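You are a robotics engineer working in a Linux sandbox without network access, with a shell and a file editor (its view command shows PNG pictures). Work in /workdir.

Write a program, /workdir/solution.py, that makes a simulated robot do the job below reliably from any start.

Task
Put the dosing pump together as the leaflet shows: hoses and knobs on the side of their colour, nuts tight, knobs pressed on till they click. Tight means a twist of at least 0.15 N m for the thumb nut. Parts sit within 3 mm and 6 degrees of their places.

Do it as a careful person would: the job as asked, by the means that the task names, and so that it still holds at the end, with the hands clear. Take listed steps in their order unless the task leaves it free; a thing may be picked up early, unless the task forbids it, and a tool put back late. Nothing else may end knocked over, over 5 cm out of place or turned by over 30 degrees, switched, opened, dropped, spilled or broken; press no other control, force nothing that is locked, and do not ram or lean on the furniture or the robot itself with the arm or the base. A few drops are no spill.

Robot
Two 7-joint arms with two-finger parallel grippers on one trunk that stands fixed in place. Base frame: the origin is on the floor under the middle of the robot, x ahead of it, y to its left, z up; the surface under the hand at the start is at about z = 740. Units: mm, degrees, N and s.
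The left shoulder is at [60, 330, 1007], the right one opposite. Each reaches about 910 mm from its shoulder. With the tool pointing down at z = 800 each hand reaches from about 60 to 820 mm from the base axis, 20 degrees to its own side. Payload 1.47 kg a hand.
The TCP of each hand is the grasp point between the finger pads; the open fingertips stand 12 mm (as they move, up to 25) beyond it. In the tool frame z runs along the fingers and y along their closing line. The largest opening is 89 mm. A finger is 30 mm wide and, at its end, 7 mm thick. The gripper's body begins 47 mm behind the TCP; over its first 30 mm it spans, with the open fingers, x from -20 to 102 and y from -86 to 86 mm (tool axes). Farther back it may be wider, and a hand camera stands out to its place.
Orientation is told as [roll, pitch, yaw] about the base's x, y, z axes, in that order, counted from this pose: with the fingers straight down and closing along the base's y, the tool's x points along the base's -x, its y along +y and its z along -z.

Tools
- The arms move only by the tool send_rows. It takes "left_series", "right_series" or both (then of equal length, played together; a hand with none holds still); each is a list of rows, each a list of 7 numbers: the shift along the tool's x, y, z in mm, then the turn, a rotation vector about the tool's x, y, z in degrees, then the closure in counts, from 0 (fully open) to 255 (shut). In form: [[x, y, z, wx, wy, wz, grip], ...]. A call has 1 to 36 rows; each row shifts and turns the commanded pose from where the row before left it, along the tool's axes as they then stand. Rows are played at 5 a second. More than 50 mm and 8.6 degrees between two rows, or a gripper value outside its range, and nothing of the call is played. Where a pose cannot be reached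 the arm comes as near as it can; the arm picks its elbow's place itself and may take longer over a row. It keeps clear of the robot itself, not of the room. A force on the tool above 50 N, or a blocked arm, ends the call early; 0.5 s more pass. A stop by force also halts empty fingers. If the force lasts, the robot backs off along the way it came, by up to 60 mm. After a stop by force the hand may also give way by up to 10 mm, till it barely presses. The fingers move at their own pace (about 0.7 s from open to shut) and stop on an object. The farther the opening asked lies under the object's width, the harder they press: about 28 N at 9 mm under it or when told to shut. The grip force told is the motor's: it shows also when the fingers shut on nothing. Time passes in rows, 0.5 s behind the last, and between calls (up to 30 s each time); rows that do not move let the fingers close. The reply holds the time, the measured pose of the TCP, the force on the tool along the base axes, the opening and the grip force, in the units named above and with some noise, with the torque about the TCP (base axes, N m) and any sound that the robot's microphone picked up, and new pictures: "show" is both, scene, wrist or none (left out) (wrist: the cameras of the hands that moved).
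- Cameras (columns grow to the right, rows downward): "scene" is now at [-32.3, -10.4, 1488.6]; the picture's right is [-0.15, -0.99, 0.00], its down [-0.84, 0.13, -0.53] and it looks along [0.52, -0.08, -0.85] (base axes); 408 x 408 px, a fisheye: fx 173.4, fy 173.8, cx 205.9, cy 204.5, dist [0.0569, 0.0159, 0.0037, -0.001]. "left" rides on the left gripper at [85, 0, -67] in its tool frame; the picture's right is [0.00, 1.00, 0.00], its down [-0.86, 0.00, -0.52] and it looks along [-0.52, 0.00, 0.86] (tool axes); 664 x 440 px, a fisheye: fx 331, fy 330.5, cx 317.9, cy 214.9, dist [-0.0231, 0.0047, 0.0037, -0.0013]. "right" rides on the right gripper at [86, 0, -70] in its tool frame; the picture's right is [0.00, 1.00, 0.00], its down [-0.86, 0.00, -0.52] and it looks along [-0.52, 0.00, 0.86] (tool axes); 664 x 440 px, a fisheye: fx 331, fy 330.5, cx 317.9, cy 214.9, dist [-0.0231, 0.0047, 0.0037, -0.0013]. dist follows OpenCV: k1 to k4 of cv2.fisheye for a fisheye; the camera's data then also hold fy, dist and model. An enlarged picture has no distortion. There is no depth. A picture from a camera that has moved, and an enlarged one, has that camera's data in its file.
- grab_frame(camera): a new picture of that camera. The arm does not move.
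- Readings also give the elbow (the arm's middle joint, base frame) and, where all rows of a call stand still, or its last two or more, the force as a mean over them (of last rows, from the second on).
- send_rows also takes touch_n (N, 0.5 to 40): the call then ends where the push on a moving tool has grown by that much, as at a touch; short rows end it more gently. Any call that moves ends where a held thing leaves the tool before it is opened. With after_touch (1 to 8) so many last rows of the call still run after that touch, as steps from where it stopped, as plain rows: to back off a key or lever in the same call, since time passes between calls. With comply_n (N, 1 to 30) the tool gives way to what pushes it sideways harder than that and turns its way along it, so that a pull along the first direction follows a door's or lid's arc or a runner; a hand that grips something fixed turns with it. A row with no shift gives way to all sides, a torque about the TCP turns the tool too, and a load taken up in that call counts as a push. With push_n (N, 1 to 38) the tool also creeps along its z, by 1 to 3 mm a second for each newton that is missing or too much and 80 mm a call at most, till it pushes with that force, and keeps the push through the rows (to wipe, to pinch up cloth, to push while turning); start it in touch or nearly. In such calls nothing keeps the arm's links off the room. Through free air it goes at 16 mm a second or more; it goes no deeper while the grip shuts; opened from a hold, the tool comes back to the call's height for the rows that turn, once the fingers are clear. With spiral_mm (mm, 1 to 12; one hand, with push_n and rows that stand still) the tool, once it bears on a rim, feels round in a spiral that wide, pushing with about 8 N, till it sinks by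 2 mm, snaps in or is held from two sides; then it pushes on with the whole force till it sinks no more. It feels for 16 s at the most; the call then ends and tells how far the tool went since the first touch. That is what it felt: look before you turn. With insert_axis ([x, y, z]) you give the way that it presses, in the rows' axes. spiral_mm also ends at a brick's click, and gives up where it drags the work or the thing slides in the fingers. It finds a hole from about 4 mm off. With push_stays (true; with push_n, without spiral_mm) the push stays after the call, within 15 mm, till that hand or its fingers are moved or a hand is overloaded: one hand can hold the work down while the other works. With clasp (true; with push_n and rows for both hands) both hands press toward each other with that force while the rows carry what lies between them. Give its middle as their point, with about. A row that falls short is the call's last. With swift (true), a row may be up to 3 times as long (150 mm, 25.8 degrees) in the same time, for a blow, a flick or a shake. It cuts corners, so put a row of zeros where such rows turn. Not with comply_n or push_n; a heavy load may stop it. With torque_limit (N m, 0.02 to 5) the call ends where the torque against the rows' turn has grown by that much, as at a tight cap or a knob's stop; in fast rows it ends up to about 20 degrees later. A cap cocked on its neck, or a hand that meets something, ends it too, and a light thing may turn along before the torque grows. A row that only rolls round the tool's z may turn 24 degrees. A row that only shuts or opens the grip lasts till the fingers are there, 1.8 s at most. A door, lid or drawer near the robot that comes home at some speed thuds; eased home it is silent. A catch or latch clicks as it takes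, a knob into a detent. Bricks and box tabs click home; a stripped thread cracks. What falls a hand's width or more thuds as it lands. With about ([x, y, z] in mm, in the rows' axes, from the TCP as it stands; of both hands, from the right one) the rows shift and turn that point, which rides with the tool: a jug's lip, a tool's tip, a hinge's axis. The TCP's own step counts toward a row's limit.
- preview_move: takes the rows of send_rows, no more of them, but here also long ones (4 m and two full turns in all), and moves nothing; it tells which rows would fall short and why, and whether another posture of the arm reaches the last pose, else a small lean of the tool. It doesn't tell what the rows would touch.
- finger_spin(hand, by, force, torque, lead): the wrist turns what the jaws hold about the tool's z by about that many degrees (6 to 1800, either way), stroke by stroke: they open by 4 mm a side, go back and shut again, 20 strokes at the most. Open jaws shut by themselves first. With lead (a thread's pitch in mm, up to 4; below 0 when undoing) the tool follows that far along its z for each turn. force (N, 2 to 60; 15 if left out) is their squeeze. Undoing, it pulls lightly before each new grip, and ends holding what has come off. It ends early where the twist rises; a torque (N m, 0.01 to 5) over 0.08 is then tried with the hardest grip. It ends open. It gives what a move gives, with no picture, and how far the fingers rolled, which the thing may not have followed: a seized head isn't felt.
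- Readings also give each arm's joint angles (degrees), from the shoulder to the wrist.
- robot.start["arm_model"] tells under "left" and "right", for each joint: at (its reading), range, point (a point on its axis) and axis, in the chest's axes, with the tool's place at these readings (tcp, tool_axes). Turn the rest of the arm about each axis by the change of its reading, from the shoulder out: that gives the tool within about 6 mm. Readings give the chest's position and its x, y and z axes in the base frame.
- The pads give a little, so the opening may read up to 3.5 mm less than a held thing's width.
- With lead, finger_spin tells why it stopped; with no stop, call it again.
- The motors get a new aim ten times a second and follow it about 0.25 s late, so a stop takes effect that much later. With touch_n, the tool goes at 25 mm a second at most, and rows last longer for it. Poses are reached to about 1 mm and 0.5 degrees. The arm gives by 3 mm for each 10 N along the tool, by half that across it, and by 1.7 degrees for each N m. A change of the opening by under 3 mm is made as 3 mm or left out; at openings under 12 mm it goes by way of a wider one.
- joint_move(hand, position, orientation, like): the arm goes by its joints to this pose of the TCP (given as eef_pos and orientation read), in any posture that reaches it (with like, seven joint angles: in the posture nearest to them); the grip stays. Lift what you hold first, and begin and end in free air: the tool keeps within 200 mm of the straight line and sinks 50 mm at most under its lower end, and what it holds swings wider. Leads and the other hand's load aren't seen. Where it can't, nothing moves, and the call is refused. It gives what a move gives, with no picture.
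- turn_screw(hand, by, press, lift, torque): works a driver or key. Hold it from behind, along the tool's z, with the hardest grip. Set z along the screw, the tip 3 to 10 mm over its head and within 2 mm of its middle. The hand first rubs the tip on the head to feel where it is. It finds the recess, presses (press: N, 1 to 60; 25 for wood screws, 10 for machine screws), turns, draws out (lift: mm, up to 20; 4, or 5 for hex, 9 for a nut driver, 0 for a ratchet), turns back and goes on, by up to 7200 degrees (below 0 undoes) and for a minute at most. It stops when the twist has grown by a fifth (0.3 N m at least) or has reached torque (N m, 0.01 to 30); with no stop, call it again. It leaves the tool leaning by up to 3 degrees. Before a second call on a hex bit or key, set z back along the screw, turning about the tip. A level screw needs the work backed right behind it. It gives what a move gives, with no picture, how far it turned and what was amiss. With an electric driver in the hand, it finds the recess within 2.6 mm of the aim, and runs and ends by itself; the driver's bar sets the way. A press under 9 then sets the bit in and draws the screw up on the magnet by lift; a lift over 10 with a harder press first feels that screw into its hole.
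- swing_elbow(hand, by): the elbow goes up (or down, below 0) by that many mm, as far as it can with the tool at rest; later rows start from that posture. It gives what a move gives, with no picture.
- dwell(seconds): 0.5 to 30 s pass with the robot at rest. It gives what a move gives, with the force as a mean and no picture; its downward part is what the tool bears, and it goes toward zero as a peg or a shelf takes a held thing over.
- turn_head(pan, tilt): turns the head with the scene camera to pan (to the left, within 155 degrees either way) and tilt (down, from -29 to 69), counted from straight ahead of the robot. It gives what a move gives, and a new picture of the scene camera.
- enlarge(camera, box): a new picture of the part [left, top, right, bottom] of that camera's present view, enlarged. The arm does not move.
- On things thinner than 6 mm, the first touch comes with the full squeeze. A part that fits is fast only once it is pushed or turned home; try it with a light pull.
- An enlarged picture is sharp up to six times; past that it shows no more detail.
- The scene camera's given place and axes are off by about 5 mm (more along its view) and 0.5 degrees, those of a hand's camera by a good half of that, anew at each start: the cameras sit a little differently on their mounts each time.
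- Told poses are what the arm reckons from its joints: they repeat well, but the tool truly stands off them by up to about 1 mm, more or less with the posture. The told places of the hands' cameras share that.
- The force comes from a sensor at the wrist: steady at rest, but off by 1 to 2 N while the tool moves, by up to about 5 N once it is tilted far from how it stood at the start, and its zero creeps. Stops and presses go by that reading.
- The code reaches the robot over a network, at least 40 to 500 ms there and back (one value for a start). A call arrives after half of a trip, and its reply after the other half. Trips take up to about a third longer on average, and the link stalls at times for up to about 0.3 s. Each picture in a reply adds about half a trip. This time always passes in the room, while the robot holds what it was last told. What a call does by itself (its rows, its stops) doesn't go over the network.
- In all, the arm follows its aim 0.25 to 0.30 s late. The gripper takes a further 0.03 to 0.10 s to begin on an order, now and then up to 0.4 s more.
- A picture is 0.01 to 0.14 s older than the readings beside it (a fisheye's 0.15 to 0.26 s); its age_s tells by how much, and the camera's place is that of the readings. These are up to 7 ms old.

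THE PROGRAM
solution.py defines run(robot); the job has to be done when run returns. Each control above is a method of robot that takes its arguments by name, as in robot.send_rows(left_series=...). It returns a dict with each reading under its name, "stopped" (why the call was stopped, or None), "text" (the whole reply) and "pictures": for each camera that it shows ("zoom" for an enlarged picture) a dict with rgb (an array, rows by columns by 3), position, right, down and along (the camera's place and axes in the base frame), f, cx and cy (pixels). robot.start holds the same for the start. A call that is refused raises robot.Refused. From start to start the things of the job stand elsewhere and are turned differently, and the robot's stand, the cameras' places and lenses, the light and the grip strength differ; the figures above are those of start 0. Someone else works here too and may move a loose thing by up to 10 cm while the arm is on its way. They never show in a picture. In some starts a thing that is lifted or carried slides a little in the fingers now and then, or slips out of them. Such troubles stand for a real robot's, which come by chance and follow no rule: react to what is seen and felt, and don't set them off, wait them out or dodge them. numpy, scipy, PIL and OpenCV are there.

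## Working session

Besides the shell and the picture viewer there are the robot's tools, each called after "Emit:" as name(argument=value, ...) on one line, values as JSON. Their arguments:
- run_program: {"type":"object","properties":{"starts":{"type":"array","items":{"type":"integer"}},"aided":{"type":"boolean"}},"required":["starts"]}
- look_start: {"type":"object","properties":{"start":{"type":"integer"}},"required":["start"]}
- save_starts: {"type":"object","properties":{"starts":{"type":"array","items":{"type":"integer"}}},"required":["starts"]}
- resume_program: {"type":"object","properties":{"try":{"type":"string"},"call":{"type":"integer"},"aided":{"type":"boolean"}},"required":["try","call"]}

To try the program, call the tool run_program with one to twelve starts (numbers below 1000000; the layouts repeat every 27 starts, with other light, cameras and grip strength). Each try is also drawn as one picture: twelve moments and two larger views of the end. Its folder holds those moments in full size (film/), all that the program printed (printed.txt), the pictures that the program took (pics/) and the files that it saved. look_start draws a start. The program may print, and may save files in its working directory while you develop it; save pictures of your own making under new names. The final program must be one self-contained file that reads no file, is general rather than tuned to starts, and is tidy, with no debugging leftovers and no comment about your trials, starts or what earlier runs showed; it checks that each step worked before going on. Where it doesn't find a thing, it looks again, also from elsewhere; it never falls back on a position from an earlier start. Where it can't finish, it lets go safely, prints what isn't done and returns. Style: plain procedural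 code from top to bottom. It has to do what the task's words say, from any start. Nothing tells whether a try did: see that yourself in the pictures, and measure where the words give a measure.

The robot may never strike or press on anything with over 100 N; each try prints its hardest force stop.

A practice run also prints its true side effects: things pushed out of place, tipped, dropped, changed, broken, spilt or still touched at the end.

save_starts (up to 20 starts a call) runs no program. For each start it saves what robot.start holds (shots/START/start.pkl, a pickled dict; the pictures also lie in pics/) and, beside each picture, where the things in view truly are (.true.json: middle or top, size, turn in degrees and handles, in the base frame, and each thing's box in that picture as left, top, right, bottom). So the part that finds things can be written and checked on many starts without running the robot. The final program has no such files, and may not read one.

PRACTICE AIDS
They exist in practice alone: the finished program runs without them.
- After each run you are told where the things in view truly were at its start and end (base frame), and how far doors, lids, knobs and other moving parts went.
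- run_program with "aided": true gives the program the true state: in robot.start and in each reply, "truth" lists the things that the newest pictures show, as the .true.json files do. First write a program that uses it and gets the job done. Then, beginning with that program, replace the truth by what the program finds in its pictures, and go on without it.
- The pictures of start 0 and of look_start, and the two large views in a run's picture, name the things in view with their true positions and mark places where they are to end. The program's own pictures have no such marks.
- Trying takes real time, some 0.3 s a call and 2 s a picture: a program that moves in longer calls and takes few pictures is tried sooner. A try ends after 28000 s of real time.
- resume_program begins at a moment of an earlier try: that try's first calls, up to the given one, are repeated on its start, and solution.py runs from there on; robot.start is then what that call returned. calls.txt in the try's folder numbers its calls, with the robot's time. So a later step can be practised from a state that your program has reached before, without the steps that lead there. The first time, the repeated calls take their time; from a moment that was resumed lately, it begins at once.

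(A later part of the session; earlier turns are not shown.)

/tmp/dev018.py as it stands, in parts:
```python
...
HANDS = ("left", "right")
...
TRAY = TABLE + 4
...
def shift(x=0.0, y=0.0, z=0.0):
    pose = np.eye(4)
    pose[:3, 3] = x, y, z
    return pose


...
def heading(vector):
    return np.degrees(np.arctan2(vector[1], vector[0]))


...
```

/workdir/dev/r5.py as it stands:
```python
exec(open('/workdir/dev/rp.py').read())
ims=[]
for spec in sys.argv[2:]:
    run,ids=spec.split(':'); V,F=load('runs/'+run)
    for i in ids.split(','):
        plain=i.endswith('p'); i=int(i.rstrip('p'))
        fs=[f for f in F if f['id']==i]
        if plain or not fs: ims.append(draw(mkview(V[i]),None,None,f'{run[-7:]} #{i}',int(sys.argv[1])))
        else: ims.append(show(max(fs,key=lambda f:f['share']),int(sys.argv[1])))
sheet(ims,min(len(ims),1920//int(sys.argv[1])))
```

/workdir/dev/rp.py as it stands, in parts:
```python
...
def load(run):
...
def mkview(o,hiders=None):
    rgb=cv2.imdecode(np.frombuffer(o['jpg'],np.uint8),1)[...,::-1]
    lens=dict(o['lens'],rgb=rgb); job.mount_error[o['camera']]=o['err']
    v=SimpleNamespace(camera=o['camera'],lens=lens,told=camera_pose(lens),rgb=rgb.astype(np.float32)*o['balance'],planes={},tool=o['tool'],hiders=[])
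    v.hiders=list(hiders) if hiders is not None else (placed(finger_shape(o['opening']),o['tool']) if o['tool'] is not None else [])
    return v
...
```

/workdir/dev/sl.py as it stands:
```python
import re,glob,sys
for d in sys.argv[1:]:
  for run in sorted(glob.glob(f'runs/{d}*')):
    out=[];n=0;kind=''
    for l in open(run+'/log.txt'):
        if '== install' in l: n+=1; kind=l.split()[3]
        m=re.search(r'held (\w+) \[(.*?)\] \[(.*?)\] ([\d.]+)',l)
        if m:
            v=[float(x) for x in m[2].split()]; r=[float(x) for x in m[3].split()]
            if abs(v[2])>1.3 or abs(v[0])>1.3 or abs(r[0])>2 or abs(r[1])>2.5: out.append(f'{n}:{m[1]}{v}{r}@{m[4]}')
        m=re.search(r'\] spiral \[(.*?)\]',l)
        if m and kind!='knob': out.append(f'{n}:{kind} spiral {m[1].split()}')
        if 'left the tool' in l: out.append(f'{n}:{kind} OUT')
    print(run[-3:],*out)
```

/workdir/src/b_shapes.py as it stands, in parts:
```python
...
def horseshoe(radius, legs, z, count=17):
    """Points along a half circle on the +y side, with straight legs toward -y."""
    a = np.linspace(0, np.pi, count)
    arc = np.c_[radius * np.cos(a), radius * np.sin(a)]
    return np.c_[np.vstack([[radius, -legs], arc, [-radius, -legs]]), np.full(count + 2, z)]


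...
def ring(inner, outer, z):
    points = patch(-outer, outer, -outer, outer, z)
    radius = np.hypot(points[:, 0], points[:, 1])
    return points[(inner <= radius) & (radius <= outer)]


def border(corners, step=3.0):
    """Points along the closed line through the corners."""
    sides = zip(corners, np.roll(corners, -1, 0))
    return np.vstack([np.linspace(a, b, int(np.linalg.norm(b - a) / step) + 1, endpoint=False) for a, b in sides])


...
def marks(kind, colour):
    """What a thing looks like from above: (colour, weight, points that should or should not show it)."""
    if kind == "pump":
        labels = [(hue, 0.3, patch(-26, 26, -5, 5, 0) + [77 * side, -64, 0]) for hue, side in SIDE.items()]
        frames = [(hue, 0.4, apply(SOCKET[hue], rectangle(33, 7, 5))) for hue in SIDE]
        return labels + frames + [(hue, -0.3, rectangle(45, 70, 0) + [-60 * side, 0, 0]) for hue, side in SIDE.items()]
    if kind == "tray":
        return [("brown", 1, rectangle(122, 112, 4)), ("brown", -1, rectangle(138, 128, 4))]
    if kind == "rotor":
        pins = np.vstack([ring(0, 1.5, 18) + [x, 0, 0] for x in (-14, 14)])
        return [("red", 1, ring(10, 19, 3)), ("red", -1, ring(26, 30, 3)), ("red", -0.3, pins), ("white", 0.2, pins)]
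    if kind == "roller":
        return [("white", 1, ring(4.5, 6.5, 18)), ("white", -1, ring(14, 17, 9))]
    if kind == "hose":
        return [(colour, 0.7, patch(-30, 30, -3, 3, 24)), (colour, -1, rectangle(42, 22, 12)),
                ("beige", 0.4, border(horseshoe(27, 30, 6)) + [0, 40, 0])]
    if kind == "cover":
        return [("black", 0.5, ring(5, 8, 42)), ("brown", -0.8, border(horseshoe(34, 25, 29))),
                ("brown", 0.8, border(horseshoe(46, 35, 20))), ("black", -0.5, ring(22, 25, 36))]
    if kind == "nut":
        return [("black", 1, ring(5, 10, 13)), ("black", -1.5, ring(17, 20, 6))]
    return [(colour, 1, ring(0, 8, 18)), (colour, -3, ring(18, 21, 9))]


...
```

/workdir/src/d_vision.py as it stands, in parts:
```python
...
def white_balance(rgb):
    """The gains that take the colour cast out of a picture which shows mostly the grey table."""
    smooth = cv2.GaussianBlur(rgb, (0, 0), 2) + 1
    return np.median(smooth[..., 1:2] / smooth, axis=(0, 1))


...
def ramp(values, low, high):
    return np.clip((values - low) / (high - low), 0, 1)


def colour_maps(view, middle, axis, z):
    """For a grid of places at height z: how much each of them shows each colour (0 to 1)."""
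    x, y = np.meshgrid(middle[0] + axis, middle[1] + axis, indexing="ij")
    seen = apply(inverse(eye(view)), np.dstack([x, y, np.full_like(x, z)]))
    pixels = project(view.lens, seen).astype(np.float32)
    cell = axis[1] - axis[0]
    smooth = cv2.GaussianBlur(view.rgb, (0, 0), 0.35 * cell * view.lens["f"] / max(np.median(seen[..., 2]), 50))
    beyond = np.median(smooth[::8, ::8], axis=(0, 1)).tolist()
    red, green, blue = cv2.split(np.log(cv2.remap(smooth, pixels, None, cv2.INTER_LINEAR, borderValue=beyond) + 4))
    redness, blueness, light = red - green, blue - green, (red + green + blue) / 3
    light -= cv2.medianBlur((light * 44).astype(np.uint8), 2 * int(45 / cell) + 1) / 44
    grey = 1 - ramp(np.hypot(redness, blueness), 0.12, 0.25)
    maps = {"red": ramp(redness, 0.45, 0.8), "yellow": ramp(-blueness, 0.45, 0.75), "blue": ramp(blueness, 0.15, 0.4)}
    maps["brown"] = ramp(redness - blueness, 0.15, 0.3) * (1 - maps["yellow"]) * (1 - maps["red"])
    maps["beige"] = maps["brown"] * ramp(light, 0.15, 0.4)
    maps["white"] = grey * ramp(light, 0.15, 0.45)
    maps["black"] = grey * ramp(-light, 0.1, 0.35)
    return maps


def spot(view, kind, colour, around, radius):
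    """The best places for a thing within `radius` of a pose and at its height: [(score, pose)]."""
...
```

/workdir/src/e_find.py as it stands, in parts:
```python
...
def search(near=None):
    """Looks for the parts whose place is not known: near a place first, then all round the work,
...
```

Emit:
run_program(starts=[68,70,56,126,129], aided=true)

```text
start 68: the program crashed; ended at 96 s after 55 calls; force stops 0; side effects: none; picture: runs/027_start68/film.png
truly, at the start (base frame, mm): dosing pump middle [511.0, -89.0, 792.0], turned -19.0 degrees; pump rotor middle [515.0, 120.0, 756.0], turned -90.0 degrees; pump roller middle [495.0, 185.0, 753.0], turned -90.0 degrees; pump roller middle [545.0, 185.0, 753.0], turned -90.0 degrees; yellow pump hose middle [632.0, 135.0, 755.0], turned -90.0 degrees; pump cover middle [635.0, 250.0, 765.0], turned -90.0 degrees; pump rotor middle [527.0, -296.0, 756.0], turned -100.0 degrees; pump roller middle [496.0, -356.0, 753.0], turned -100.0 degrees; pump roller middle [546.0, -365.0, 753.0], turned -100.0 degrees; blue pump hose middle [640.0, -331.0, 755.0], turned -100.0 degrees; pump cover middle [623.0, -445.0, 765.0], turned -100.0 degrees; thumb nut middle [500.0, 235.0, 750.0], turned -90.0 degrees; yellow speed knob middle [535.0, 285.0, 753.0], turned -90.0 degrees; thumb nut middle [493.0, -407.0, 750.0], turned -100.0 degrees; blue speed knob middle [519.0, -462.0, 753.0], turned -100.0 degrees; brown rinse aid tray middle [578.0, -381.0, 746.0], turned -100.0 degrees
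truly, at the end (base frame, mm): dosing pump middle [511.0, -89.0, 792.0], turned -19.0 degrees; pump rotor middle [515.0, 120.0, 756.0], turned -90.0 degrees; pump roller middle [495.0, 185.0, 753.0], turned -90.0 degrees; pump roller middle [545.0, 185.0, 753.0], turned -90.0 degrees; yellow pump hose middle [632.0, 135.0, 755.0], turned -90.0 degrees; pump cover middle [635.0, 250.0, 765.0], turned -90.0 degrees; pump rotor middle [527.0, -296.0, 756.0], turned -100.0 degrees; pump roller middle [496.0, -356.0, 753.0], turned -100.0 degrees; pump roller middle [546.0, -365.0, 753.0], turned -100.0 degrees; blue pump hose middle [640.0, -331.0, 755.0], turned -100.0 degrees; pump cover middle [294.0, -194.0, 761.0], turned -17.0 degrees; thumb nut middle [500.0, 235.0, 750.0], turned -90.0 degrees; yellow speed knob middle [535.0, 285.0, 753.0], turned -90.0 degrees; thumb nut middle [493.0, -407.0, 750.0], turned -100.0 degrees; blue speed knob middle [519.0, -462.0, 753.0], turned -100.0 degrees; brown rinse aid tray middle [578.0, -381.0, 746.0], turned -100.0 degrees
Traceback (most recent call last):
  File "solution.py", line 1340, in run
    way=best_way(part,place,200)
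  File "solution.py", line 935, in best_way
    return min(islice(ways(part, goal), among), key=lambda way: way.cost, default=None)
  File "solution.py", line 915, in ways
    spec, points = KINDS[part.kind], obstacles(part)
                                     ~~~~~~~~~^^^^^^
  File "solution.py", line 893, in obstacles
    points += [apply(part.pose, part.tops) for part in job.loose if part is not but]
               ~~~~~^^^^^^^^^^^^^^^^^^^^^^
  File "solution.py", line 70, in apply
    return np.asarray(points, float) @ pose[:3, :3].T + pose[:3, 3]
                                       ~~~~^^^^^^^^
TypeError: 'NoneType' object is not subscriptable

start 70: the program ran to its end; ended at 195 s after 115 calls; force stops 0; side effects: none; picture: runs/027_start70/film.png
truly, at the start (base frame, mm): dosing pump middle [541.0, -14.0, 792.0], turned 161.0 degrees; pump rotor middle [525.0, 221.0, 756.0], turned -85.0 degrees; pump roller middle [500.0, 284.0, 753.0], turned -85.0 degrees; pump roller middle [550.0, 288.0, 753.0], turned -85.0 degrees; yellow pump hose middle [641.0, 245.0, 755.0], turned -85.0 degrees; pump cover middle [634.0, 360.0, 765.0], turned -85.0 degrees; pump rotor middle [533.0, -212.0, 756.0], turned -99.0 degrees; pump roller middle [503.0, -273.0, 753.0], turned -99.0 degrees; pump roller middle [552.0, -281.0, 753.0], turned -99.0 degrees; blue pump hose middle [646.0, -245.0, 755.0], turned -99.0 degrees; pump cover middle [631.0, -359.0, 765.0], turned -99.0 degrees; thumb nut middle [501.0, 334.0, 750.0], turned -85.0 degrees; yellow speed knob middle [532.0, 387.0, 753.0], turned -85.0 degrees; thumb nut middle [500.0, -323.0, 750.0], turned -99.0 degrees; blue speed knob middle [527.0, -378.0, 753.0], turned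 -99.0 degrees; brown rinse aid tray middle [585.0, -296.0, 746.0], turned -99.0 degrees
truly, at the end (base frame, mm): dosing pump middle [541.0, -14.0, 792.0], turned 161.0 degrees; pump rotor middle [525.0, 221.0, 756.0], turned -85.0 degrees; pump roller middle [500.0, 284.0, 753.0], turned -85.0 degrees; pump roller middle [550.0, 288.0, 753.0], turned -85.0 degrees; yellow pump hose middle [641.0, 245.0, 755.0], turned -85.0 degrees; pump cover middle [333.0, 96.0, 761.0], turned -96.0 degrees; pump rotor middle [533.0, -212.0, 756.0], turned -99.0 degrees; pump roller middle [503.0, -273.0, 753.0], turned -99.0 degrees; pump roller middle [552.0, -281.0, 753.0], turned -99.0 degrees; blue pump hose middle [646.0, -245.0, 755.0], turned -99.0 degrees; pump cover middle [323.0, -126.0, 761.0], turned 137.0 degrees; thumb nut middle [501.0, 334.0, 750.0], turned -85.0 degrees; yellow speed knob middle [532.0, 387.0, 753.0], turned -85.0 degrees; thumb nut middle [500.0, -323.0, 750.0], turned -99.0 degrees; blue speed knob middle [527.0, -378.0, 753.0], turned -99.0 degrees; spray rose middle [540.0, -605.0, 754.0], turned -90.0 degrees

start 56: the program ran to its end; ended at 190 s after 112 calls; force stops 0; side effects: none; picture: runs/027_start56/film.png
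truly, at the start (base frame, mm): dosing pump middle [596.0, -93.0, 792.0], turned -10.0 degrees; pump rotor middle [578.0, 116.0, 756.0], turned -85.0 degrees; pump roller middle [553.0, 179.0, 753.0], turned -85.0 degrees; pump roller middle [603.0, 183.0, 753.0], turned -85.0 degrees; yellow pump hose middle [694.0, 141.0, 755.0], turned -85.0 degrees; pump cover middle [687.0, 255.0, 765.0], turned -85.0 degrees; pump rotor middle [565.0, -300.0, 756.0], turned -90.0 degrees; pump roller middle [545.0, -365.0, 753.0], turned -90.0 degrees; pump roller middle [595.0, -365.0, 753.0], turned -90.0 degrees; blue pump hose middle [682.0, -315.0, 755.0], turned -90.0 degrees; pump cover middle [685.0, -430.0, 765.0], turned -90.0 degrees; thumb nut middle [554.0, 229.0, 750.0], turned -85.0 degrees; yellow speed knob middle [584.0, 282.0, 753.0], turned -85.0 degrees; thumb nut middle [550.0, -415.0, 750.0], turned -90.0 degrees; blue speed knob middle [585.0, -465.0, 753.0], turned -90.0 degrees; brown detergent tray middle [637.0, 196.0, 746.0], turned -85.0 degrees
truly, at the end (base frame, mm): dosing pump middle [596.0, -93.0, 792.0], turned -10.0 degrees; pump rotor middle [578.0, 116.0, 756.0], turned -85.0 degrees; pump roller middle [553.0, 179.0, 753.0], turned -85.0 degrees; pump roller middle [603.0, 183.0, 753.0], turned -85.0 degrees; yellow pump hose middle [694.0, 141.0, 755.0], turned -85.0 degrees; pump cover middle [386.0, 15.0, 761.0], turned -129.0 degrees; pump rotor middle [565.0, -300.0, 756.0], turned -90.0 degrees; pump roller middle [545.0, -365.0, 753.0], turned -90.0 degrees; pump roller middle [595.0, -365.0, 753.0], turned -90.0 degrees; blue pump hose middle [682.0, -315.0, 755.0], turned -90.0 degrees; pump cover middle [377.0, -204.0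, 761.0], turned 115.0 degrees; thumb nut middle [554.0, 229.0, 750.0], turned -85.0 degrees; yellow speed knob middle [584.0, 282.0, 753.0], turned -85.0 degrees; thumb nut middle [550.0, -415.0, 750.0], turned -90.0 degrees; blue speed knob middle [585.0, -465.0, 753.0], turned -90.0 degrees; spray rose middle [590.0, -705.0, 754.0], turned -90.0 degrees

start 126: the program ran to its end; ended at 203 s after 112 calls; force stops 0; side effects: none; picture: runs/027_start126/film.png
truly, at the start (base frame, mm): dosing pump middle [697.0, -44.0, 792.0], turned -103.0 degrees; pump rotor middle [611.0, 189.0, 756.0], turned -98.0 degrees; pump roller middle [600.0, 256.0, 753.0], turned -98.0 degrees; pump roller middle [649.0, 249.0, 753.0], turned -98.0 degrees; yellow pump hose middle [729.0, 188.0, 755.0], turned -98.0 degrees; pump cover middle [747.0, 302.0, 765.0], turned -98.0 degrees; pump rotor middle [615.0, -250.0, 756.0], turned -90.0 degrees; pump roller middle [595.0, -315.0, 753.0], turned -90.0 degrees; pump roller middle [645.0, -315.0, 753.0], turned -90.0 degrees; blue pump hose middle [732.0, -265.0, 755.0], turned -90.0 degrees; pump cover middle [735.0, -380.0, 765.0], turned -90.0 degrees; thumb nut middle [611.0, 305.0, 750.0], turned -98.0 degrees; yellow speed knob middle [653.0, 350.0, 753.0], turned -98.0 degrees; thumb nut middle [600.0, -365.0, 750.0], turned -90.0 degrees; blue speed knob middle [635.0, -415.0, 753.0], turned -90.0 degrees; brown detergent tray middle [685.0, 254.0, 746.0], turned -98.0 degrees
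truly, at the end (base frame, mm): dosing pump middle [697.0, -44.0, 792.0], turned -103.0 degrees; pump rotor middle [611.0, 189.0, 756.0], turned -98.0 degrees; pump roller middle [600.0, 256.0, 753.0], turned -98.0 degrees; pump roller middle [649.0, 249.0, 753.0], turned -98.0 degrees; yellow pump hose middle [729.0, 188.0, 755.0], turned -98.0 degrees; pump cover middle [481.0, 70.0, 761.0], turned 29.0 degrees; pump rotor middle [615.0, -250.0, 756.0], turned -90.0 degrees; pump roller middle [595.0, -315.0, 753.0], turned -90.0 degrees; pump roller middle [645.0, -315.0, 753.0], turned -90.0 degrees; blue pump hose middle [732.0, -265.0, 755.0], turned -90.0 degrees; pump cover middle [478.0, -157.0, 761.0], turned 132.0 degrees; thumb nut middle [611.0, 305.0, 750.0], turned -98.0 degrees; yellow speed knob middle [653.0, 350.0, 753.0], turned -98.0 degrees; thumb nut middle [600.0, -365.0, 750.0], turned -90.0 degrees; blue speed knob middle [635.0, -415.0, 753.0], turned -90.0 degrees; spray rose middle [640.0, -655.0, 754.0], turned -90.0 degrees

start 129: the program ran to its end; ended at 173 s after 112 calls; force stops 0; side effects: none; picture: runs/027_start129/film.png
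truly, at the start (base frame, mm): dosing pump middle [534.0, 53.0, 792.0], turned 174.0 degrees; pump rotor middle [528.0, 266.0, 756.0], turned -84.0 degrees; pump roller middle [501.0, 328.0, 753.0], turned -84.0 degrees; pump roller middle [551.0, 334.0, 753.0], turned -84.0 degrees; yellow pump hose middle [643.0, 293.0, 755.0], turned -84.0 degrees; pump cover middle [634.0, 408.0, 765.0], turned -84.0 degrees; pump rotor middle [521.0, -162.0, 756.0], turned -91.0 degrees; pump roller middle [500.0, -227.0, 753.0], turned -91.0 degrees; pump roller middle [550.0, -228.0, 753.0], turned -91.0 degrees; blue pump hose middle [638.0, -180.0, 755.0], turned -91.0 degrees; pump cover middle [638.0, -295.0, 765.0], turned -91.0 degrees; thumb nut middle [501.0, 378.0, 750.0], turned -84.0 degrees; yellow speed knob middle [531.0, 432.0, 753.0], turned -84.0 degrees; thumb nut middle [504.0, -277.0, 750.0], turned -91.0 degrees; blue speed knob middle [538.0, -328.0, 753.0], turned -91.0 degrees; brown detergent tray middle [585.0, 347.0, 746.0], turned -84.0 degrees
truly, at the end (base frame, mm): dosing pump middle [534.0, 53.0, 792.0], turned 174.0 degrees; pump rotor middle [528.0, 266.0, 756.0], turned -84.0 degrees; pump roller middle [501.0, 328.0, 753.0], turned -84.0 degrees; pump roller middle [551.0, 334.0, 753.0], turned -84.0 degrees; yellow pump hose middle [643.0, 293.0, 755.0], turned -84.0 degrees; pump cover middle [318.0, 159.0, 761.0], turned 175.0 degrees; pump rotor middle [521.0, -162.0, 756.0], turned -91.0 degrees; pump roller middle [500.0, -227.0, 753.0], turned -91.0 degrees; pump roller middle [550.0, -228.0, 753.0], turned -91.0 degrees; blue pump hose middle [638.0, -180.0, 755.0], turned -91.0 degrees; pump cover middle [322.0, -53.0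, 761.0], turned -34.0 degrees; thumb nut middle [501.0, 378.0, 750.0], turned -84.0 degrees; yellow speed knob middle [531.0, 432.0, 753.0], turned -84.0 degrees; thumb nut middle [504.0, -277.0, 750.0], turned -91.0 degrees; blue speed knob middle [538.0, -328.0, 753.0], turned -91.0 degrees; spray rose middle [540.0, -555.0, 754.0], turned -90.0 degrees
```

```bash
cd /workdir && tail -9 runs/027_start68/log.txt | cut -c1-250; grep -h "over \|loose\|put down\|aside" runs/027_start{70,56,126,129}/log.txt | cut -c1-120
```

```text
[70|43] found roller None [ 496. -358.  744.] 0 [1.0, 1.0]
[70|43] found roller None [ 545. -367.  744.] 0 [1.0]
[70|43] == aside cover [ 296. -199.  740.] -19.31
[81|46] loose cover 5 [-0.05  1.21  0.  ] 0.0 0.92
[85|49] loose cover 1.5 [-0.5  -0.18  0.  ] 0.0 0.93
[89|51] grip 20.0 27.8 [ 0.2  0.1 -0.1] [ 0.5  0.  -0.4]
[89|52] held cover [-0.2 -0.6 -0.3] [-0.2  0.1] 0.83
[95|55]    > joint_move ['heard: thud', 'stopped (right hand): the held thing left the tool; the commanded pose is now the measured one']
[95|55] LOST cover [ 299. -201.  935.]
[75|46] found cover None [628. 360. 744.] -80 [1.3, 1.3]
[75|46] found cover None [ 627. -359.  744.] -100 [1.3]
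[75|46] == aside cover [327.  96. 740.] -95.68
[88|50] loose cover 5 [-0.03  1.03  0.  ] -5.0 0.95
[92|53] loose cover 1.5 [-0.44  0.17  0.  ] 0.0 0.97
[96|56] held cover [0.  0.5 0.1] [-0.3  0.2] 0.87
[109|61] put down [-0.5  1.2 -0.2]
[117|67] over 67
[121|70] over 70
[126|73] over 73
[131|76] loose cover 5 [-0.33  1.06  0.  ] 0.2 0.87
[134|79] loose cover 1.5 [-0.14  0.11  0.  ] -0.0 0.95
[136|80] == aside cover [ 327. -124.  740.] 138.6
[143|84] loose cover 5 [-0.26  0.15  0.  ] 0.9 0.94
[147|87] loose cover 1.5 [-0.3 -0.3  0. ] -0.0 0.97
[151|90] held cover [ 0.2 -0.4  0.1] [-0.3 -2. ] 0.85
[167|95] put down [ 0.5 -0.3 -0.3]
[175|101] over 101
[179|104] over 104
[184|107] over 107
[187|110] loose cover 5 [ 0.59 -0.53  0.  ] -1.7 0.97
[191|113] loose cover 1.5 [-0.34 -0.09  0.  ] -0.0 0.95
[73|43] found cover None [680. 255. 744.] -80 [1.29, 1.29]
[73|43] found cover None [ 680. -427.  744.] -90 [1.29]
[73|43] == aside cover [382.  18. 740.] -129.49
[84|47] loose cover 5 [1.45 1.87 0.  ] -5.1 0.83
[88|50] loose cover 1.5 [-0.13  0.49  0.  ] 0.0 0.88
[92|53] held cover [ 0.9  1.2 -1. ] [ 1.5 -0.3] 0.87
[105|58] put down [ 0.4  1.2 -0.6]
[112|64] over 64
[116|67] over 67
[122|70] over 70
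[126|73] loose cover 5 [0.15 0.62 0.  ] 0.9 0.83
[129|76] loose cover 1.5 [0.04 0.56 0.  ] -0.1 0.88
[131|77] == aside cover [ 382. -202.  740.] 118.07
[137|81] loose cover 5 [1.78 0.29 0.  ] -0.0 0.93
[140|84] loose cover 1.5 [ 0.33 -0.21  0.  ] -0.0 0.94
[145|87] held cover [ 0.4 -0.9 -0.1] [-0.3  2.5] 0.85
[159|92] put down [ 0.5 -0.1  0.4]
[167|98] over 98
[171|101] over 101
[176|104] over 104
[182|107] loose cover 5 [ 0.32 -0.77  0.  ] -2.8 0.95
[186|110] loose cover 1.5 [0.48 0.08 0.  ] 0.1 0.85
[73|43] found cover None [740. 303. 744.] -100 [1.3, 1.3]
[73|43] found cover None [ 730. -379.  744.] -90 [1.3]
[73|43] == aside cover [482.  66. 740.] 29.81
[87|47] loose cover 5 [-1.26  1.4   0.  ] 2.3 0.92
[91|50] loose cover 1.5 [0.59 0.32 0.  ] -0.0 0.95
[96|53] held cover [ 0.8 -1.1  0.1] [0.7 1. ] 0.82
[111|58] put down [ 1.  -1.   0.4]
[119|64] over 64
[124|67] over 67
[129|70] over 70
[135|73] loose cover 5 [1.52 0.44 0.  ] -0.5 0.94
[139|76] loose cover 1.5 [-0.43 -0.05  0.  ] -0.0 0.89
[141|77] == aside cover [ 482. -154.  740.] 131.46
[149|81] loose cover 5 [1.07 0.41 0.  ] -0.1 0.94
[153|84] loose cover 1.5 [-0.43  0.17  0.  ] -0.0 0.93
[158|87] held cover [ 0.6  0.2 -0.4] [ 0.7 -0.4] 0.82
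[173|92] put down [-0.4  0.  -0.2]
[181|98] over 98
[185|101] over 101
[191|104] over 104
[194|107] loose cover 5 [0.63 0.18 0.  ] 0.2 0.94
[198|110] loose cover 1.5 [-0.21 -0.05  0.  ] -0.1 0.82
[65|43] found cover None [628. 406. 744.] -80 [1.3, 1.3]
[65|43] found cover None [ 633. -295.  744.] -90 [1.3]
[65|43] == aside cover [319. 163. 740.] 175.01
[77|47] loose cover 5 [-0.91  1.1   0.  ] -3.9 0.95
[80|50] loose cover 1.5 [-0.1  0.3  0. ] -0.0 0.96
[84|53] held cover [ 0.3 -0.  -0. ] [-0.3 -0. ] 0.94
[96|58] put down [-0.4 -0.3 -0.1]
[102|64] over 64
[106|67] over 67
[112|70] over 70
[115|73] loose cover 5 [ 0.65 -0.75  0.  ] 0.3 0.93
[118|76] loose cover 1.5 [0.29 0.54 0.  ] -0.1 0.95
[120|77] == aside cover [319. -57. 740.] -33.73
[125|81] loose cover 5 [-0.    0.68  0.  ] -1.3 0.94
[130|84] loose cover 1.5 [-0.08  0.1   0.  ] 0.1 0.96
[134|87] held cover [-0.3  0.  -0.1] [-0.4  0.2] 0.82
[146|92] put down [0.5 0.6 0.1]
[153|98] over 98
[156|101] over 101
[162|104] over 104
[166|107] loose cover 5 [ 0.54 -0.07  0.  ] 0.0 0.95
[169|110] loose cover 1.5 [-0.19  0.02  0.  ] -0.0 0.93
```

```bash
cd /workdir && python dev/sl.py 025 018 017 | cut -c1-420; for r in 019 020 021 022 023 024; do echo $r; grep -h "grip\|held\|left the" runs/${r}_start127/log.txt | head -6 | cut -c1-170; done; python dev/r5.py 480 027_start70:67p,104p,76p,110p 027_start126:64p,101p,73p,107p
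```

```text
t27 3:rotor[0.1, 0.0, -3.9][-0.1, 0.0]@0.85 7:roller spiral ['1.27', '1.36', '-0.43'] 11:cover[-0.3, 0.0, 0.9][-0.9, 2.6]@0.86 11:cover spiral ['-0.21', '0.91', '7.94'] 11:cover spiral ['0.12', '0.9', '9.03'] 11:cover[-0.2, -0.0, 0.5][1.2, -4.6]@0.85
t56 12:nut spiral ['-0.6', '-0.22', '5.76']
t58 1:rotor OUT 2:rotor spiral ['-0.42', '-0.48', '0.03'] 13:nut spiral ['-0.1', '0.52', '5.43']
t59 2:rotor[0.0, 0.0, -6.3][0.1, 0.0]@0.75 10:cover[0.3, -0.3, -0.2][1.3, -2.9]@0.82
t60
t63
t64 6:roller spiral ['-3.65', '0.31', '14.3'] 7:hose[-0.2, -0.0, -7.0][-0.2, 0.0]@0.83 9:cover spiral ['0.15', '1.22', '-0.1'] 13:nut spiral ['0.75', '-0.61', '5.59']
t65 9:hose spiral ['0.09', '-0.09', '-0.46'] 11:cover spiral ['-0.35', '1.07', '0.16'] 13:nut spiral ['-0.29', '-0.29', '5.01']
t67 2:rotor spiral ['0.4', '2.58', '-0.17'] 10:cover[-0.1, 0.3, 1.0][0.4, 4.9]@0.84 10:cover spiral ['-1.07', '0.75', '9.24'] 10:cover spiral ['1.01', '0.06', '2.87'] 11:nut spiral ['0.33', '0.53', '5.92']
t68 2:rotor[-0.1, 0.0, -5.6][0.1, -0.0]@0.78 6:roller spiral ['-0.48', '-1.93', '0.12'] 12:nut spiral ['0.15', '-0.08', '5.59'] 13:knob[-0.1, 0.1, 2.5][0.1, 0.0]@0.84
t70 7:roller spiral ['0.56', '0.51', '-0.42'] 11:cover OUT 14:nut spiral ['-0.24', '-0.01', '5.57']
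t71 6:roller spiral ['-0.82', '1.12', '-0.29'] 10:hose spiral ['0.36', '0.59', '-0.'] 13:nut spiral ['-0.6', '1.05', '5.67'] 14:nut spiral ['-0.36', '0.07', '5.86']
115 9:hose[-0.2, 0.1, -3.9][0.4, -0.0]@0.84 13:nut spiral ['-0.04', '0.25', '6.21']
122 1:rotor[0.6, 0.0, -11.8][0.0, -0.0]@0.64 5:roller[0.1, -0.0, 1.6][-0.1, 0.0]@0.58 10:cover[-0.2, -0.0, -1.3][2.7, -2.3]@0.82 12:nut spiral ['-0.2', '-0.79', '5.78']
124 1:rotor spiral ['0.19', '3.49', '-0.1'] 11:cover[-0.4, 0.0, -1.4][1.1, -4.3]@0.85
125 1:rotor[0.0, 0.0, -8.1][0.1, -0.0]@0.74 6:roller spiral ['-3.22', '3.48', '0.45'] 8:hose[-0.2, 0.1, -3.9][0.0, 0.0]@0.78
126 2:rotor[0.1, -0.0, -4.3][0.0, -0.0]@0.82
127 2:rotor spiral ['1.48', '1.16', '3.29'] 2:rotor spiral ['2.65', '2.6', '2.38'] 10:cover OUT
128 8:hose spiral ['0.1', '0.28', '0.07'] 12:nut spiral ['-0.06', '-0.55', '5.91']
129 12:nut spiral ['0.84', '-0.71', '5.87']
130 7:hose[0.2, -0.0, -3.9][-0.0, 0.0]@0.74 7:hose spiral ['0.17', '-0.71', '-0.3'] 8:hose[-0.0, 0.1, -4.3][-0.6, 0.0]@0.76 10:cover[0.7, -0.3, -0.0][1.8, -3.0]@0.94 12:nut spiral ['0.03', '0.11', '5.57']
131 2:rotor spiral ['1.99', '-2.71', '0.05']
132 1:rotor spiral ['-3.5', '-1.96', '-0.1'] 2:rotor[0.1, 0.1, -4.7][-0.0, -0.0]@0.85
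134
t81 11:cover spiral ['0.1', '1.02', '-0.28']
t85
t86
t87 1:rotor[-0.0, -0.0, -5.3][0.2, 0.0]@0.84 1:rotor spiral ['1.09', '-3.01', '4.2'] 1:rotor[-0.1, -0.1, -4.0][-0.0, 0.0]@0.85
t90
t91 12:nut spiral ['0.44', '-0.64', '5.67']
t92 1:rotor[0.1, 0.0, -6.0][0.0, -0.0]@0.76 10:cover spiral ['1.37', '-1.66', '0.09'] 12:nut spiral ['-0.09', '0.01', '5.68'] 13:nut spiral ['-0.61', '0.01', '5.62']
t94 8:hose spiral ['0.25', '0.88', '-0.6']
019
020
021
022
023
024grep: runs/019_start127/log.txt: No such file or directory
grep: runs/020_start127/log.txt: No such file or directory
grep: runs/021_start127/log.txt: No such file or directory
grep: runs/022_start127/log.txt: No such file or directory
grep: runs/023_start127/log.txt: No such file or directory
grep: runs/024_start127/log.txt: No such file or directory
```

View /workdir/v.png

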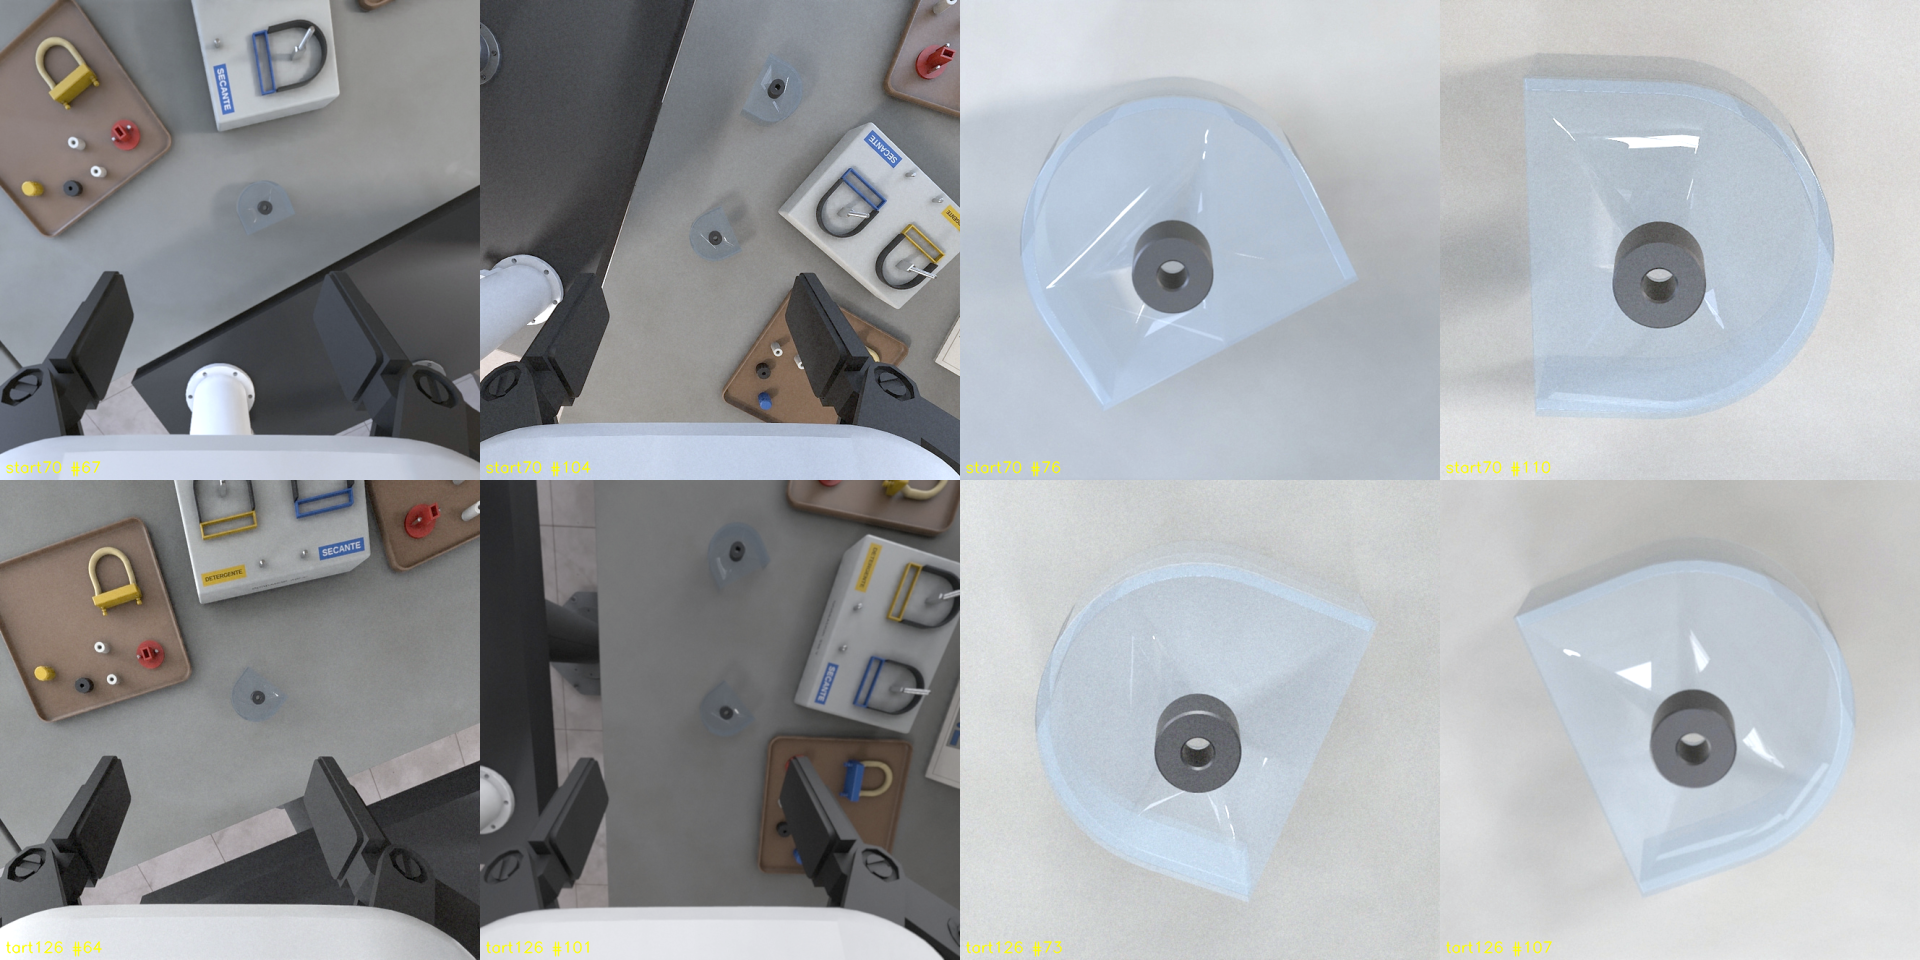

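```bash
cd /workdir && for r in 019 020 021 022 023 024; do echo "=== $r"; ls runs/${r}_start127 | tr '\n' ' '; echo; cut -c1-200 runs/${r}_start127/printed.txt | head -30; done; ls dev exp
```

```text
=== 019
calls.txt film film.png pics printed.txt solution.py 
2.67 times; it has an f, cx and cy of its own
538.0 [690.0, 206.6, 800.6] 34.1 0.1 [-0.1, 0.0, -0.4] None [] [('pump cover', [695.0, 205.0, 765.0], -93.0), ('pump cover', [636.0, -196.0, 813.0], 165.0)]
539.5 [689.9, 206.4, 800.7] 20.0 27.8 [-0.1, -0.3, -0.3] None [] [('pump cover', [694.0, 206.0, 765.0], -93.0), ('pump cover', [636.0, -196.0, 813.0], 165.0)]
541.6 [689.2, 205.7, 830.3] 20.0 28.0 [-0.2, -0.4, -0.9] None [] [('pump cover', [694.0, 205.0, 795.0], -93.0), ('pump cover', [636.0, -196.0, 813.0], 165.0)]
543.4 [690.0, 205.7, 938.4] 0.0 22.6 [0.1, -0.2, -0.4] stopped in row 4 (left hand): the held thing left the tool; the commanded pose is now the measured one [] [('pump cover', [553.0, 237.0, 776.0], 
544.7 [690.1, 205.7, 938.5] 0.0 23.1 [0.0, -0.5, -0.3] None [] [('pump cover', [523.0, 235.0, 764.0], -78.0), ('pump cover', [636.0, -196.0, 813.0], 165.0)]
545.9 [690.1, 205.7, 938.6] 0.0 22.2 [0.2, -0.5, -0.3] None [] [('pump cover', [523.0, 235.0, 764.0], -78.0), ('pump cover', [636.0, -196.0, 813.0], 165.0)]
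547.2 [690.1, 205.7, 938.6] 0.0 22.6 [0.2, -0.5, -0.2] None [] [('pump cover', [523.0, 235.0, 764.0], -78.0), ('pump cover', [636.0, -196.0, 813.0], 165.0)]
=== 020
calls.txt film film.png pics printed.txt solution.py 
538.0 [689.7, 205.6, 799.7] 34.1 0.0 None [] [([695.0, 205.0, 765.0], -93.0)]
539.5 [689.8, 205.6, 799.9] 20.0 28.0 None [] [([695.0, 205.0, 765.0], -93.0)]
541.6 [689.4, 205.8, 829.0] 20.0 27.9 None [] [([694.0, 205.0, 794.0], -93.0)]
542.7 [690.0, 205.9, 838.9] 20.0 27.8 None [] [([695.0, 206.0, 804.0], -93.0)]
544.0 [689.5, 205.8, 848.8] 20.0 27.5 None [] [([694.0, 206.0, 814.0], -93.0)]
545.2 [688.9, 206.0, 858.9] 20.0 27.9 None [] [([694.0, 206.0, 824.0], -93.0)]
546.7 [690.4, 205.9, 869.5] 20.0 27.7 None [] [([695.0, 206.0, 835.0], -93.0)]
548.0 [689.5, 206.2, 878.9] 20.0 28.1 None [] [([694.0, 206.0, 844.0], -93.0)]
549.3 [690.0, 206.1, 889.2] 20.0 27.7 None [] [([695.0, 206.0, 854.0], -93.0)]
550.6 [689.5, 206.4, 899.5] 20.0 27.8 None [] [([695.0, 206.0, 865.0], -93.0)]
551.9 [689.2, 206.1, 908.8] 20.0 28.4 None [] [([694.0, 206.0, 874.0], -93.0)]
553.1 [689.4, 206.0, 918.8] 20.0 27.8 None [] [([694.0, 206.0, 884.0], -93.0)]
554.4 [689.9, 206.3, 929.0] 20.0 28.0 None [] [([695.0, 206.0, 894.0], -93.0)]
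555.7 [689.9, 206.2, 938.8] 20.0 27.4 None [] [([695.0, 206.0, 904.0], -93.0)]
557.0 [690.0, 206.1, 939.3] 20.0 27.3 None [] [([695.0, 206.0, 904.0], -93.0)]
558.3 [690.0, 206.1, 939.3] 20.0 28.1 None [] [([695.0, 206.0, 904.0], -93.0)]
=== 021
calls.txt film film.png pics printed.txt solution.py 
538.0 [690.0, 206.0, 799.4] 34.1 0.0  [] [([695.0, 205.0, 765.0], -93.0)]
539.5 [690.0, 206.0, 799.7] 20.0 28.0  [] [([695.0, 206.0, 765.0], -93.0)]
541.6 [689.5, 205.9, 829.3] 20.0 27.7  [] [([694.0, 205.0, 795.0], -93.0)]
543.5 [690.2, 205.8, 937.0] 20.0 28.2  [] [([695.0, 205.0, 902.0], -93.0)]
544.8 [690.1, 205.8, 937.5] 20.0 27.8  [] [([695.0, 206.0, 903.0], -93.0)]
=== 022
calls.txt film film.png pics printed.txt solution.py 
538.0 [690.2, 206.7, 800.6] 34.1 0.0  [] [([695.0, 205.0, 765.0], -93.0)]
539.5 [690.1, 206.5, 800.7] 20.0 28.0  [] [([694.0, 206.0, 765.0], -93.0)]
541.6 [689.2, 205.8, 830.2] 20.0 27.7  [] [([694.0, 205.0, 795.0], -93.0)]
542.7 [689.8, 205.9, 840.4] 20.0 28.2  [] [([694.0, 205.0, 805.0], -93.0)]
544.0 [690.0, 205.7, 850.0] 20.0 27.8  [] [([694.0, 205.0, 814.0], -93.0)]
545.2 [689.5, 206.0, 860.2] 20.0 27.4  [] [([694.0, 205.0, 825.0], -93.0)]
546.7 [690.2, 205.9, 870.3] 20.0 28.1  [] [([694.0, 206.0, 835.0], -93.0)]
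548.0 [689.6, 206.1, 879.9] 20.0 28.0  [] [([694.0, 206.0, 844.0], -93.0)]
549.3 [690.2, 206.1, 890.0] 20.0 27.9  [] [([695.0, 206.0, 855.0], -93.0)]
550.6 [689.8, 206.1, 900.7] 20.0 28.1  [] [([694.0, 206.0, 865.0], -93.0)]
551.9 [689.3, 206.2, 910.1] 20.0 27.5  [] [([694.0, 206.0, 874.0], -93.0)]
553.1 [689.9, 206.2, 919.3] 20.0 28.3  [] [([694.0, 206.0, 884.0], -93.0)]
554.4 [690.0, 206.4, 929.7] 20.0 27.8  [] [([694.0, 206.0, 894.0], -93.0)]
555.7 [689.8, 206.5, 939.7] 20.0 28.1  [] [([694.0, 206.0, 904.0], -93.0)]
557.0 [689.8, 206.5, 939.9] 20.0 27.8  [] [([694.0, 206.0, 904.0], -93.0)]
=== 023
calls.txt film film.png pics printed.txt solution.py 
low 541.0 829.2 20.0  [4.8, -0.2, -34.2] -93.0
   top 542.9 937.2 20.0  [4.8, 0.1, -34.2] -93.0
low 551.1 829.7 20.0  [4.7, -0.6, -34.7] -93.0
   top 552.9 937.1 20.0  [4.9, -0.9, -35.1] -93.0
low 561.5 829.6 20.0  [4.5, -0.1, -34.6] -93.0
   top 563.5 936.5 20.0  [5.1, -0.2, -34.5] -93.0
low 571.7 829.5 20.0  [4.7, 0.0, -34.5] -93.0
   top 573.6 937.8 20.0  [5.0, -0.3, -34.8] -93.0
low 583.3 830.4 20.0  [4.4, -0.6, -35.4] -93.0
   top 585.1 938.2 20.0  [4.7, -0.2, -35.2] -93.0
low 593.3 830.7 20.0  [4.2, -0.3, -35.7] -93.0
   top 595.0 937.8 20.0  [4.8, -0.4, -35.8] -93.0
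low 603.3 830.7 20.0  [5.2, -0.3, -35.7] -93.0
   top 605.1 937.8 20.0  [5.0, -0.4, -35.8] -93.0
low 613.2 830.1 20.0  [4.6, 0.0, -36.1] -93.0
   top 615.0 938.1 20.0  [4.4, -0.1, -36.1] -93.0
low 626.1 830.9 20.0  [5.2, -0.2, -35.9] -93.0
   top 627.8 938.6 20.0  [5.1, 0.0, -35.6] -93.0
low 636.5 832.2 20.0  [4.9, -0.2, -36.2] -93.0
   top 638.2 939.3 20.0  [5.3, 0.1, -36.3] -93.0
low 646.8 831.6 20.0  [5.7, -0.3, -36.6] -93.0
   top 648.5 939.1 20.0  [5.3, -0.3, -36.1] -93.0
low 656.7 831.2 20.0  [5.7, -0.2, -36.2] -93.0
   top 658.5 938.6 20.0  [5.5, 0.0, -36.6] -93.0
low 668.2 832.6 20.0  [4.9, -0.2, -37.6] -93.0
   top 670.1 940.8 20.0  [4.9, -0.1, -37.8] -93.0
low 678.5 832.4 20.0  [5.5, -0.3, -37.4] -93.0
   top 680.2 940.1 20.0  [5.3, -0.1, -37.1] -93.0
low 689.1 831.9 20.0  [5.1, -0.2, -36.9] -93.0
   top 690.9 939.2 20.0  [5.1, -0.5, -37.2] -93.0
=== 024
calls.txt film film.png pics printed.txt solution.py 
539.5 [689.9, 206.5, 801.5] 20.0 28.2  [] [([694.0, 206.0, 765.0], -93.0)]
543.5 [690.3, 205.8, 939.6] 20.0 27.5  [] [([695.0, 205.0, 903.0], -93.0)]
dev:
aid.py
base.py
c1.py
cache.py
cv1.py
cv2t.py
cvtable.py
e1.py
e10.py
e2.py
e3.py
e4.py
e5.py
e6.py
e7.py
e8.py
e9.py
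f1.py
f2.py
f3.py
fit0.py
hooks.py
icp.py
ins.py
lay.py
lib.py
mont.py
ortho.py
plan1.py
plan2.py
prof.py
prof2.py
prof3.py
prof4.py
prof5.py
r1.py
r10.py
r11.py
r2.py
r3.py
r4.py
r5.py
r6.py
r7.py
r8.py
r9.py
rp.py
show.py
sl.py
st.py
stress.py
t1.py
tops.py
unused.py
x1.pkl
x2.pkl
y1.py
y2.py
y3.py
y4.py

exp:
head.py
mk.sh
x1.py
x2.py
```

```bash
cd /workdir && python - <<'E'
p='src/b_shapes.py'; s=open(p).read()
s=s.replace('''        return [("black", 0.5, ring(5, 8, 42)), ("brown", -0.8, border(horseshoe(34, 25, 29))),
                ("brown", 0.8, border(horseshoe(46, 35, 20))), ("black", -0.5, ring(22, 25, 36))]''','''        inside, outside = border(horseshoe(35, 25, 29)), border(horseshoe(46, 35, 20))
        return [("black", 0.5, ring(5, 8, 42)), ("black", -0.5, ring(22, 25, 36)), ("clear", 0.7, inside),
                ("clear", -0.7, outside), ("brown", -0.4, inside), ("brown", 0.4, outside)]''')
open(p,'w').write(s)
p='src/d_vision.py'; s=open(p).read()
s=s.replace('''    redness, blueness, light = red - green, blue - green, (red + green + blue) / 3
    light -= cv2.medianBlur((light * 44).astype(np.uint8), 2 * int(45 / cell) + 1) / 44
''','''    redness, blueness = red - green, blue - green
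    light = above_surroundings((red + green + blue) / 3, 0.025, 45 / cell)
    tint = above_surroundings(blue - red, 0.008, 70 / cell)
''')
s=s.replace('''def colour_maps(''','''def above_surroundings(values, step, radius):
    """By how much each value exceeds the median round it, which is taken in 256 steps."""
    middle = np.median(values)
    steps = np.clip((values - middle) / step + 128.5, 0, 255).astype(np.uint8)
    return values - middle - (cv2.medianBlur(steps, 2 * int(radius) + 1) - 128.0) * step


def colour_maps(''')
s=s.replace('''    maps["white"] = grey''','''    maps["clear"] = ramp(tint, 0.02, 0.09)
    maps["white"] = grey''')
open(p,'w').write(s)
E
cat > dev/cv3.py <<'E'
exec(open('/workdir/dev/rp.py').read())
import re
def ov(o):
    v=mkview(o); v.rgb*=white_balance(v.rgb); return v
def tell(r,c,yaw=None):
    good=[x for x in r if np.linalg.norm(x[1][:2,3]-c[:2])<8]; bad=[x[0] for x in r if min(np.linalg.norm(x[1][:2,3]-k[:2]) for k in ALL)>=8]
    if not good: return f'MISS/{max(bad,default=0):.2f}'
    e='' if yaw is None else f'/{(heading(good[0][1][:3,0])-yaw+180)%360-180:.0f}'
    return f"{good[0][0]:.2f}{e}/{max(bad,default=0):.2f}"
for run in sorted(glob.glob('/workdir/runs/027*/log.txt')):
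    t=open(run).read(); V,F=load(run[:-8]); out=[]
    ALL=[np.array([float(x) for x in m.split()]) for m in re.findall(r'cover (?:None )?\[([-\d. ]*?)\] -?\d',t) if float(m.split()[2])>700]
    for l in t.split('\n'):
        m=re.search(r'aside cover \[(.*?)\] (\S+)',l)
        if m: c=np.array([float(x) for x in m[1].split()]); yaw=float(m[2])
        m=re.search(r'\] over (\d+)',l)
        if m: out.append(tell(spot(ov(V[int(m[1])]),'cover',None,shift(c[0]+50,c[1],TRAY),170),c,yaw))
    print(run[-16:-8],*out,flush=True)
if len(sys.argv)>1:
  for run in sorted(glob.glob('/workdir/runs/0[12]*/views.pkl'))[13:45]:
    run=run[:-10]
    t=open(run+'/log.txt').read()
    ALL=[np.array([float(x) for x in m.split()]) for m in re.findall(r'found cover None \[(.*?)\]',t)][:2]
    V={}
    with open(run+'/views.pkl','rb') as f:
        while True:
            o=pickle.load(f)
            if o['t']=='view':
                if o.get('loose'): break
                V[o['id']]=o
    out=[]
    for cam in HANDS:
        o=[V[i] for i in V if V[i]['camera']==cam][-1]
        c=max(ALL,key=lambda c:c[1]*(1 if cam=='left' else -1))
        out.append(tell(spot(ov(o),'cover',None,shift(c[0]-40,c[1]-np.sign(c[1])*50,TRAY),170),c,-90))
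    print(run[-3:],*out,end=' | ',flush=True)
E
timeout 570 python dev/cv3.py all
```

```text
start126 1.19/0/0.45 1.19/0/0.40 1.19/0/0.47 1.20/-1/0.42 1.20/-1/0.61 1.20/-1/0.48
start129 1.20/5/0.43 1.20/-5/0.41 1.19/5/0.46 1.20/4/0.46 1.20/4/0.56 1.20/4/0.43
_start56 1.16/-1/0.58 1.16/-1/0.57 1.16/-1/0.53 1.20/-8/0.43 1.20/2/0.60 1.20/2/0.40
_start68
_start70 1.18/-4/0.56 1.17/-4/0.63 1.18/6/0.48 1.20/1/0.46 1.19/1/0.49 1.19/1/0.45
t81 1.58/10/0.51 1.58/0/0.47 | t85 1.52/0/0.52 1.60/0/0.52 | t86 1.56/0/0.63 1.60/0/0.44 | t87 1.59/0/0.61 1.60/0/0.50 | t90 1.57/0/0.51 1.60/0/0.59 | t91 1.58/0/0.50 1.60/0/0.49 | t92 1.59/10/0.50 1.60/-10/0.47 | t94 1.55/0/0.55 1.60/-10/0.46 | 115 1.58/0/0.65 1.60/10/0.56 | 122 1.58/0/0.50 1.60/-10/0.46 | 124 1.49/10/0.53 1.60/-10/0.47 | 125 1.57/0/0.51 1.60/0/0.52 | 126 1.58/-10/0.54 1.60/0/0.51 | 127 1.52/0/0.54 1.60/-10/0.47 | 128 1.58/0/0.51 1.60/10/0.55 | 129 1.59/10/0.53 1.60/0/0.50 | 130 1.58/-10/0.52 1.60/0/0.46 | 131 1.59/10/0.53 1.60/0/0.54 | 132 1.56/0/0.56 1.60/10/0.51 | 134 1.58/0/0.55 1.60/0/0.45 | t27 1.57/10/0.51 1.60/0/0.51 | t56 1.58/10/0.54 1.60/0/0.50 | t58 1.57/0/0.59 1.59/0/0.49 | t59 1.49/0/0.62 1.60/0/0.44 | t60 1.59/0/0.53 1.60/0/0.50 | t63 1.59/0/0.50 1.60/0/0.54 | t64 1.59/0/0.50 1.60/0/0.51 | t65 1.55/10/0.49 1.60/-10/0.46 | t67 1.58/0/0.51 1.60/-10/0.51 | t68 1.58/0/0.51 1.59/-10/0.47 | t70 1.58/10/0.55 1.58/-10/0.49 | t71 1.55/0/0.53 1.60/10/0.52 | 
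```

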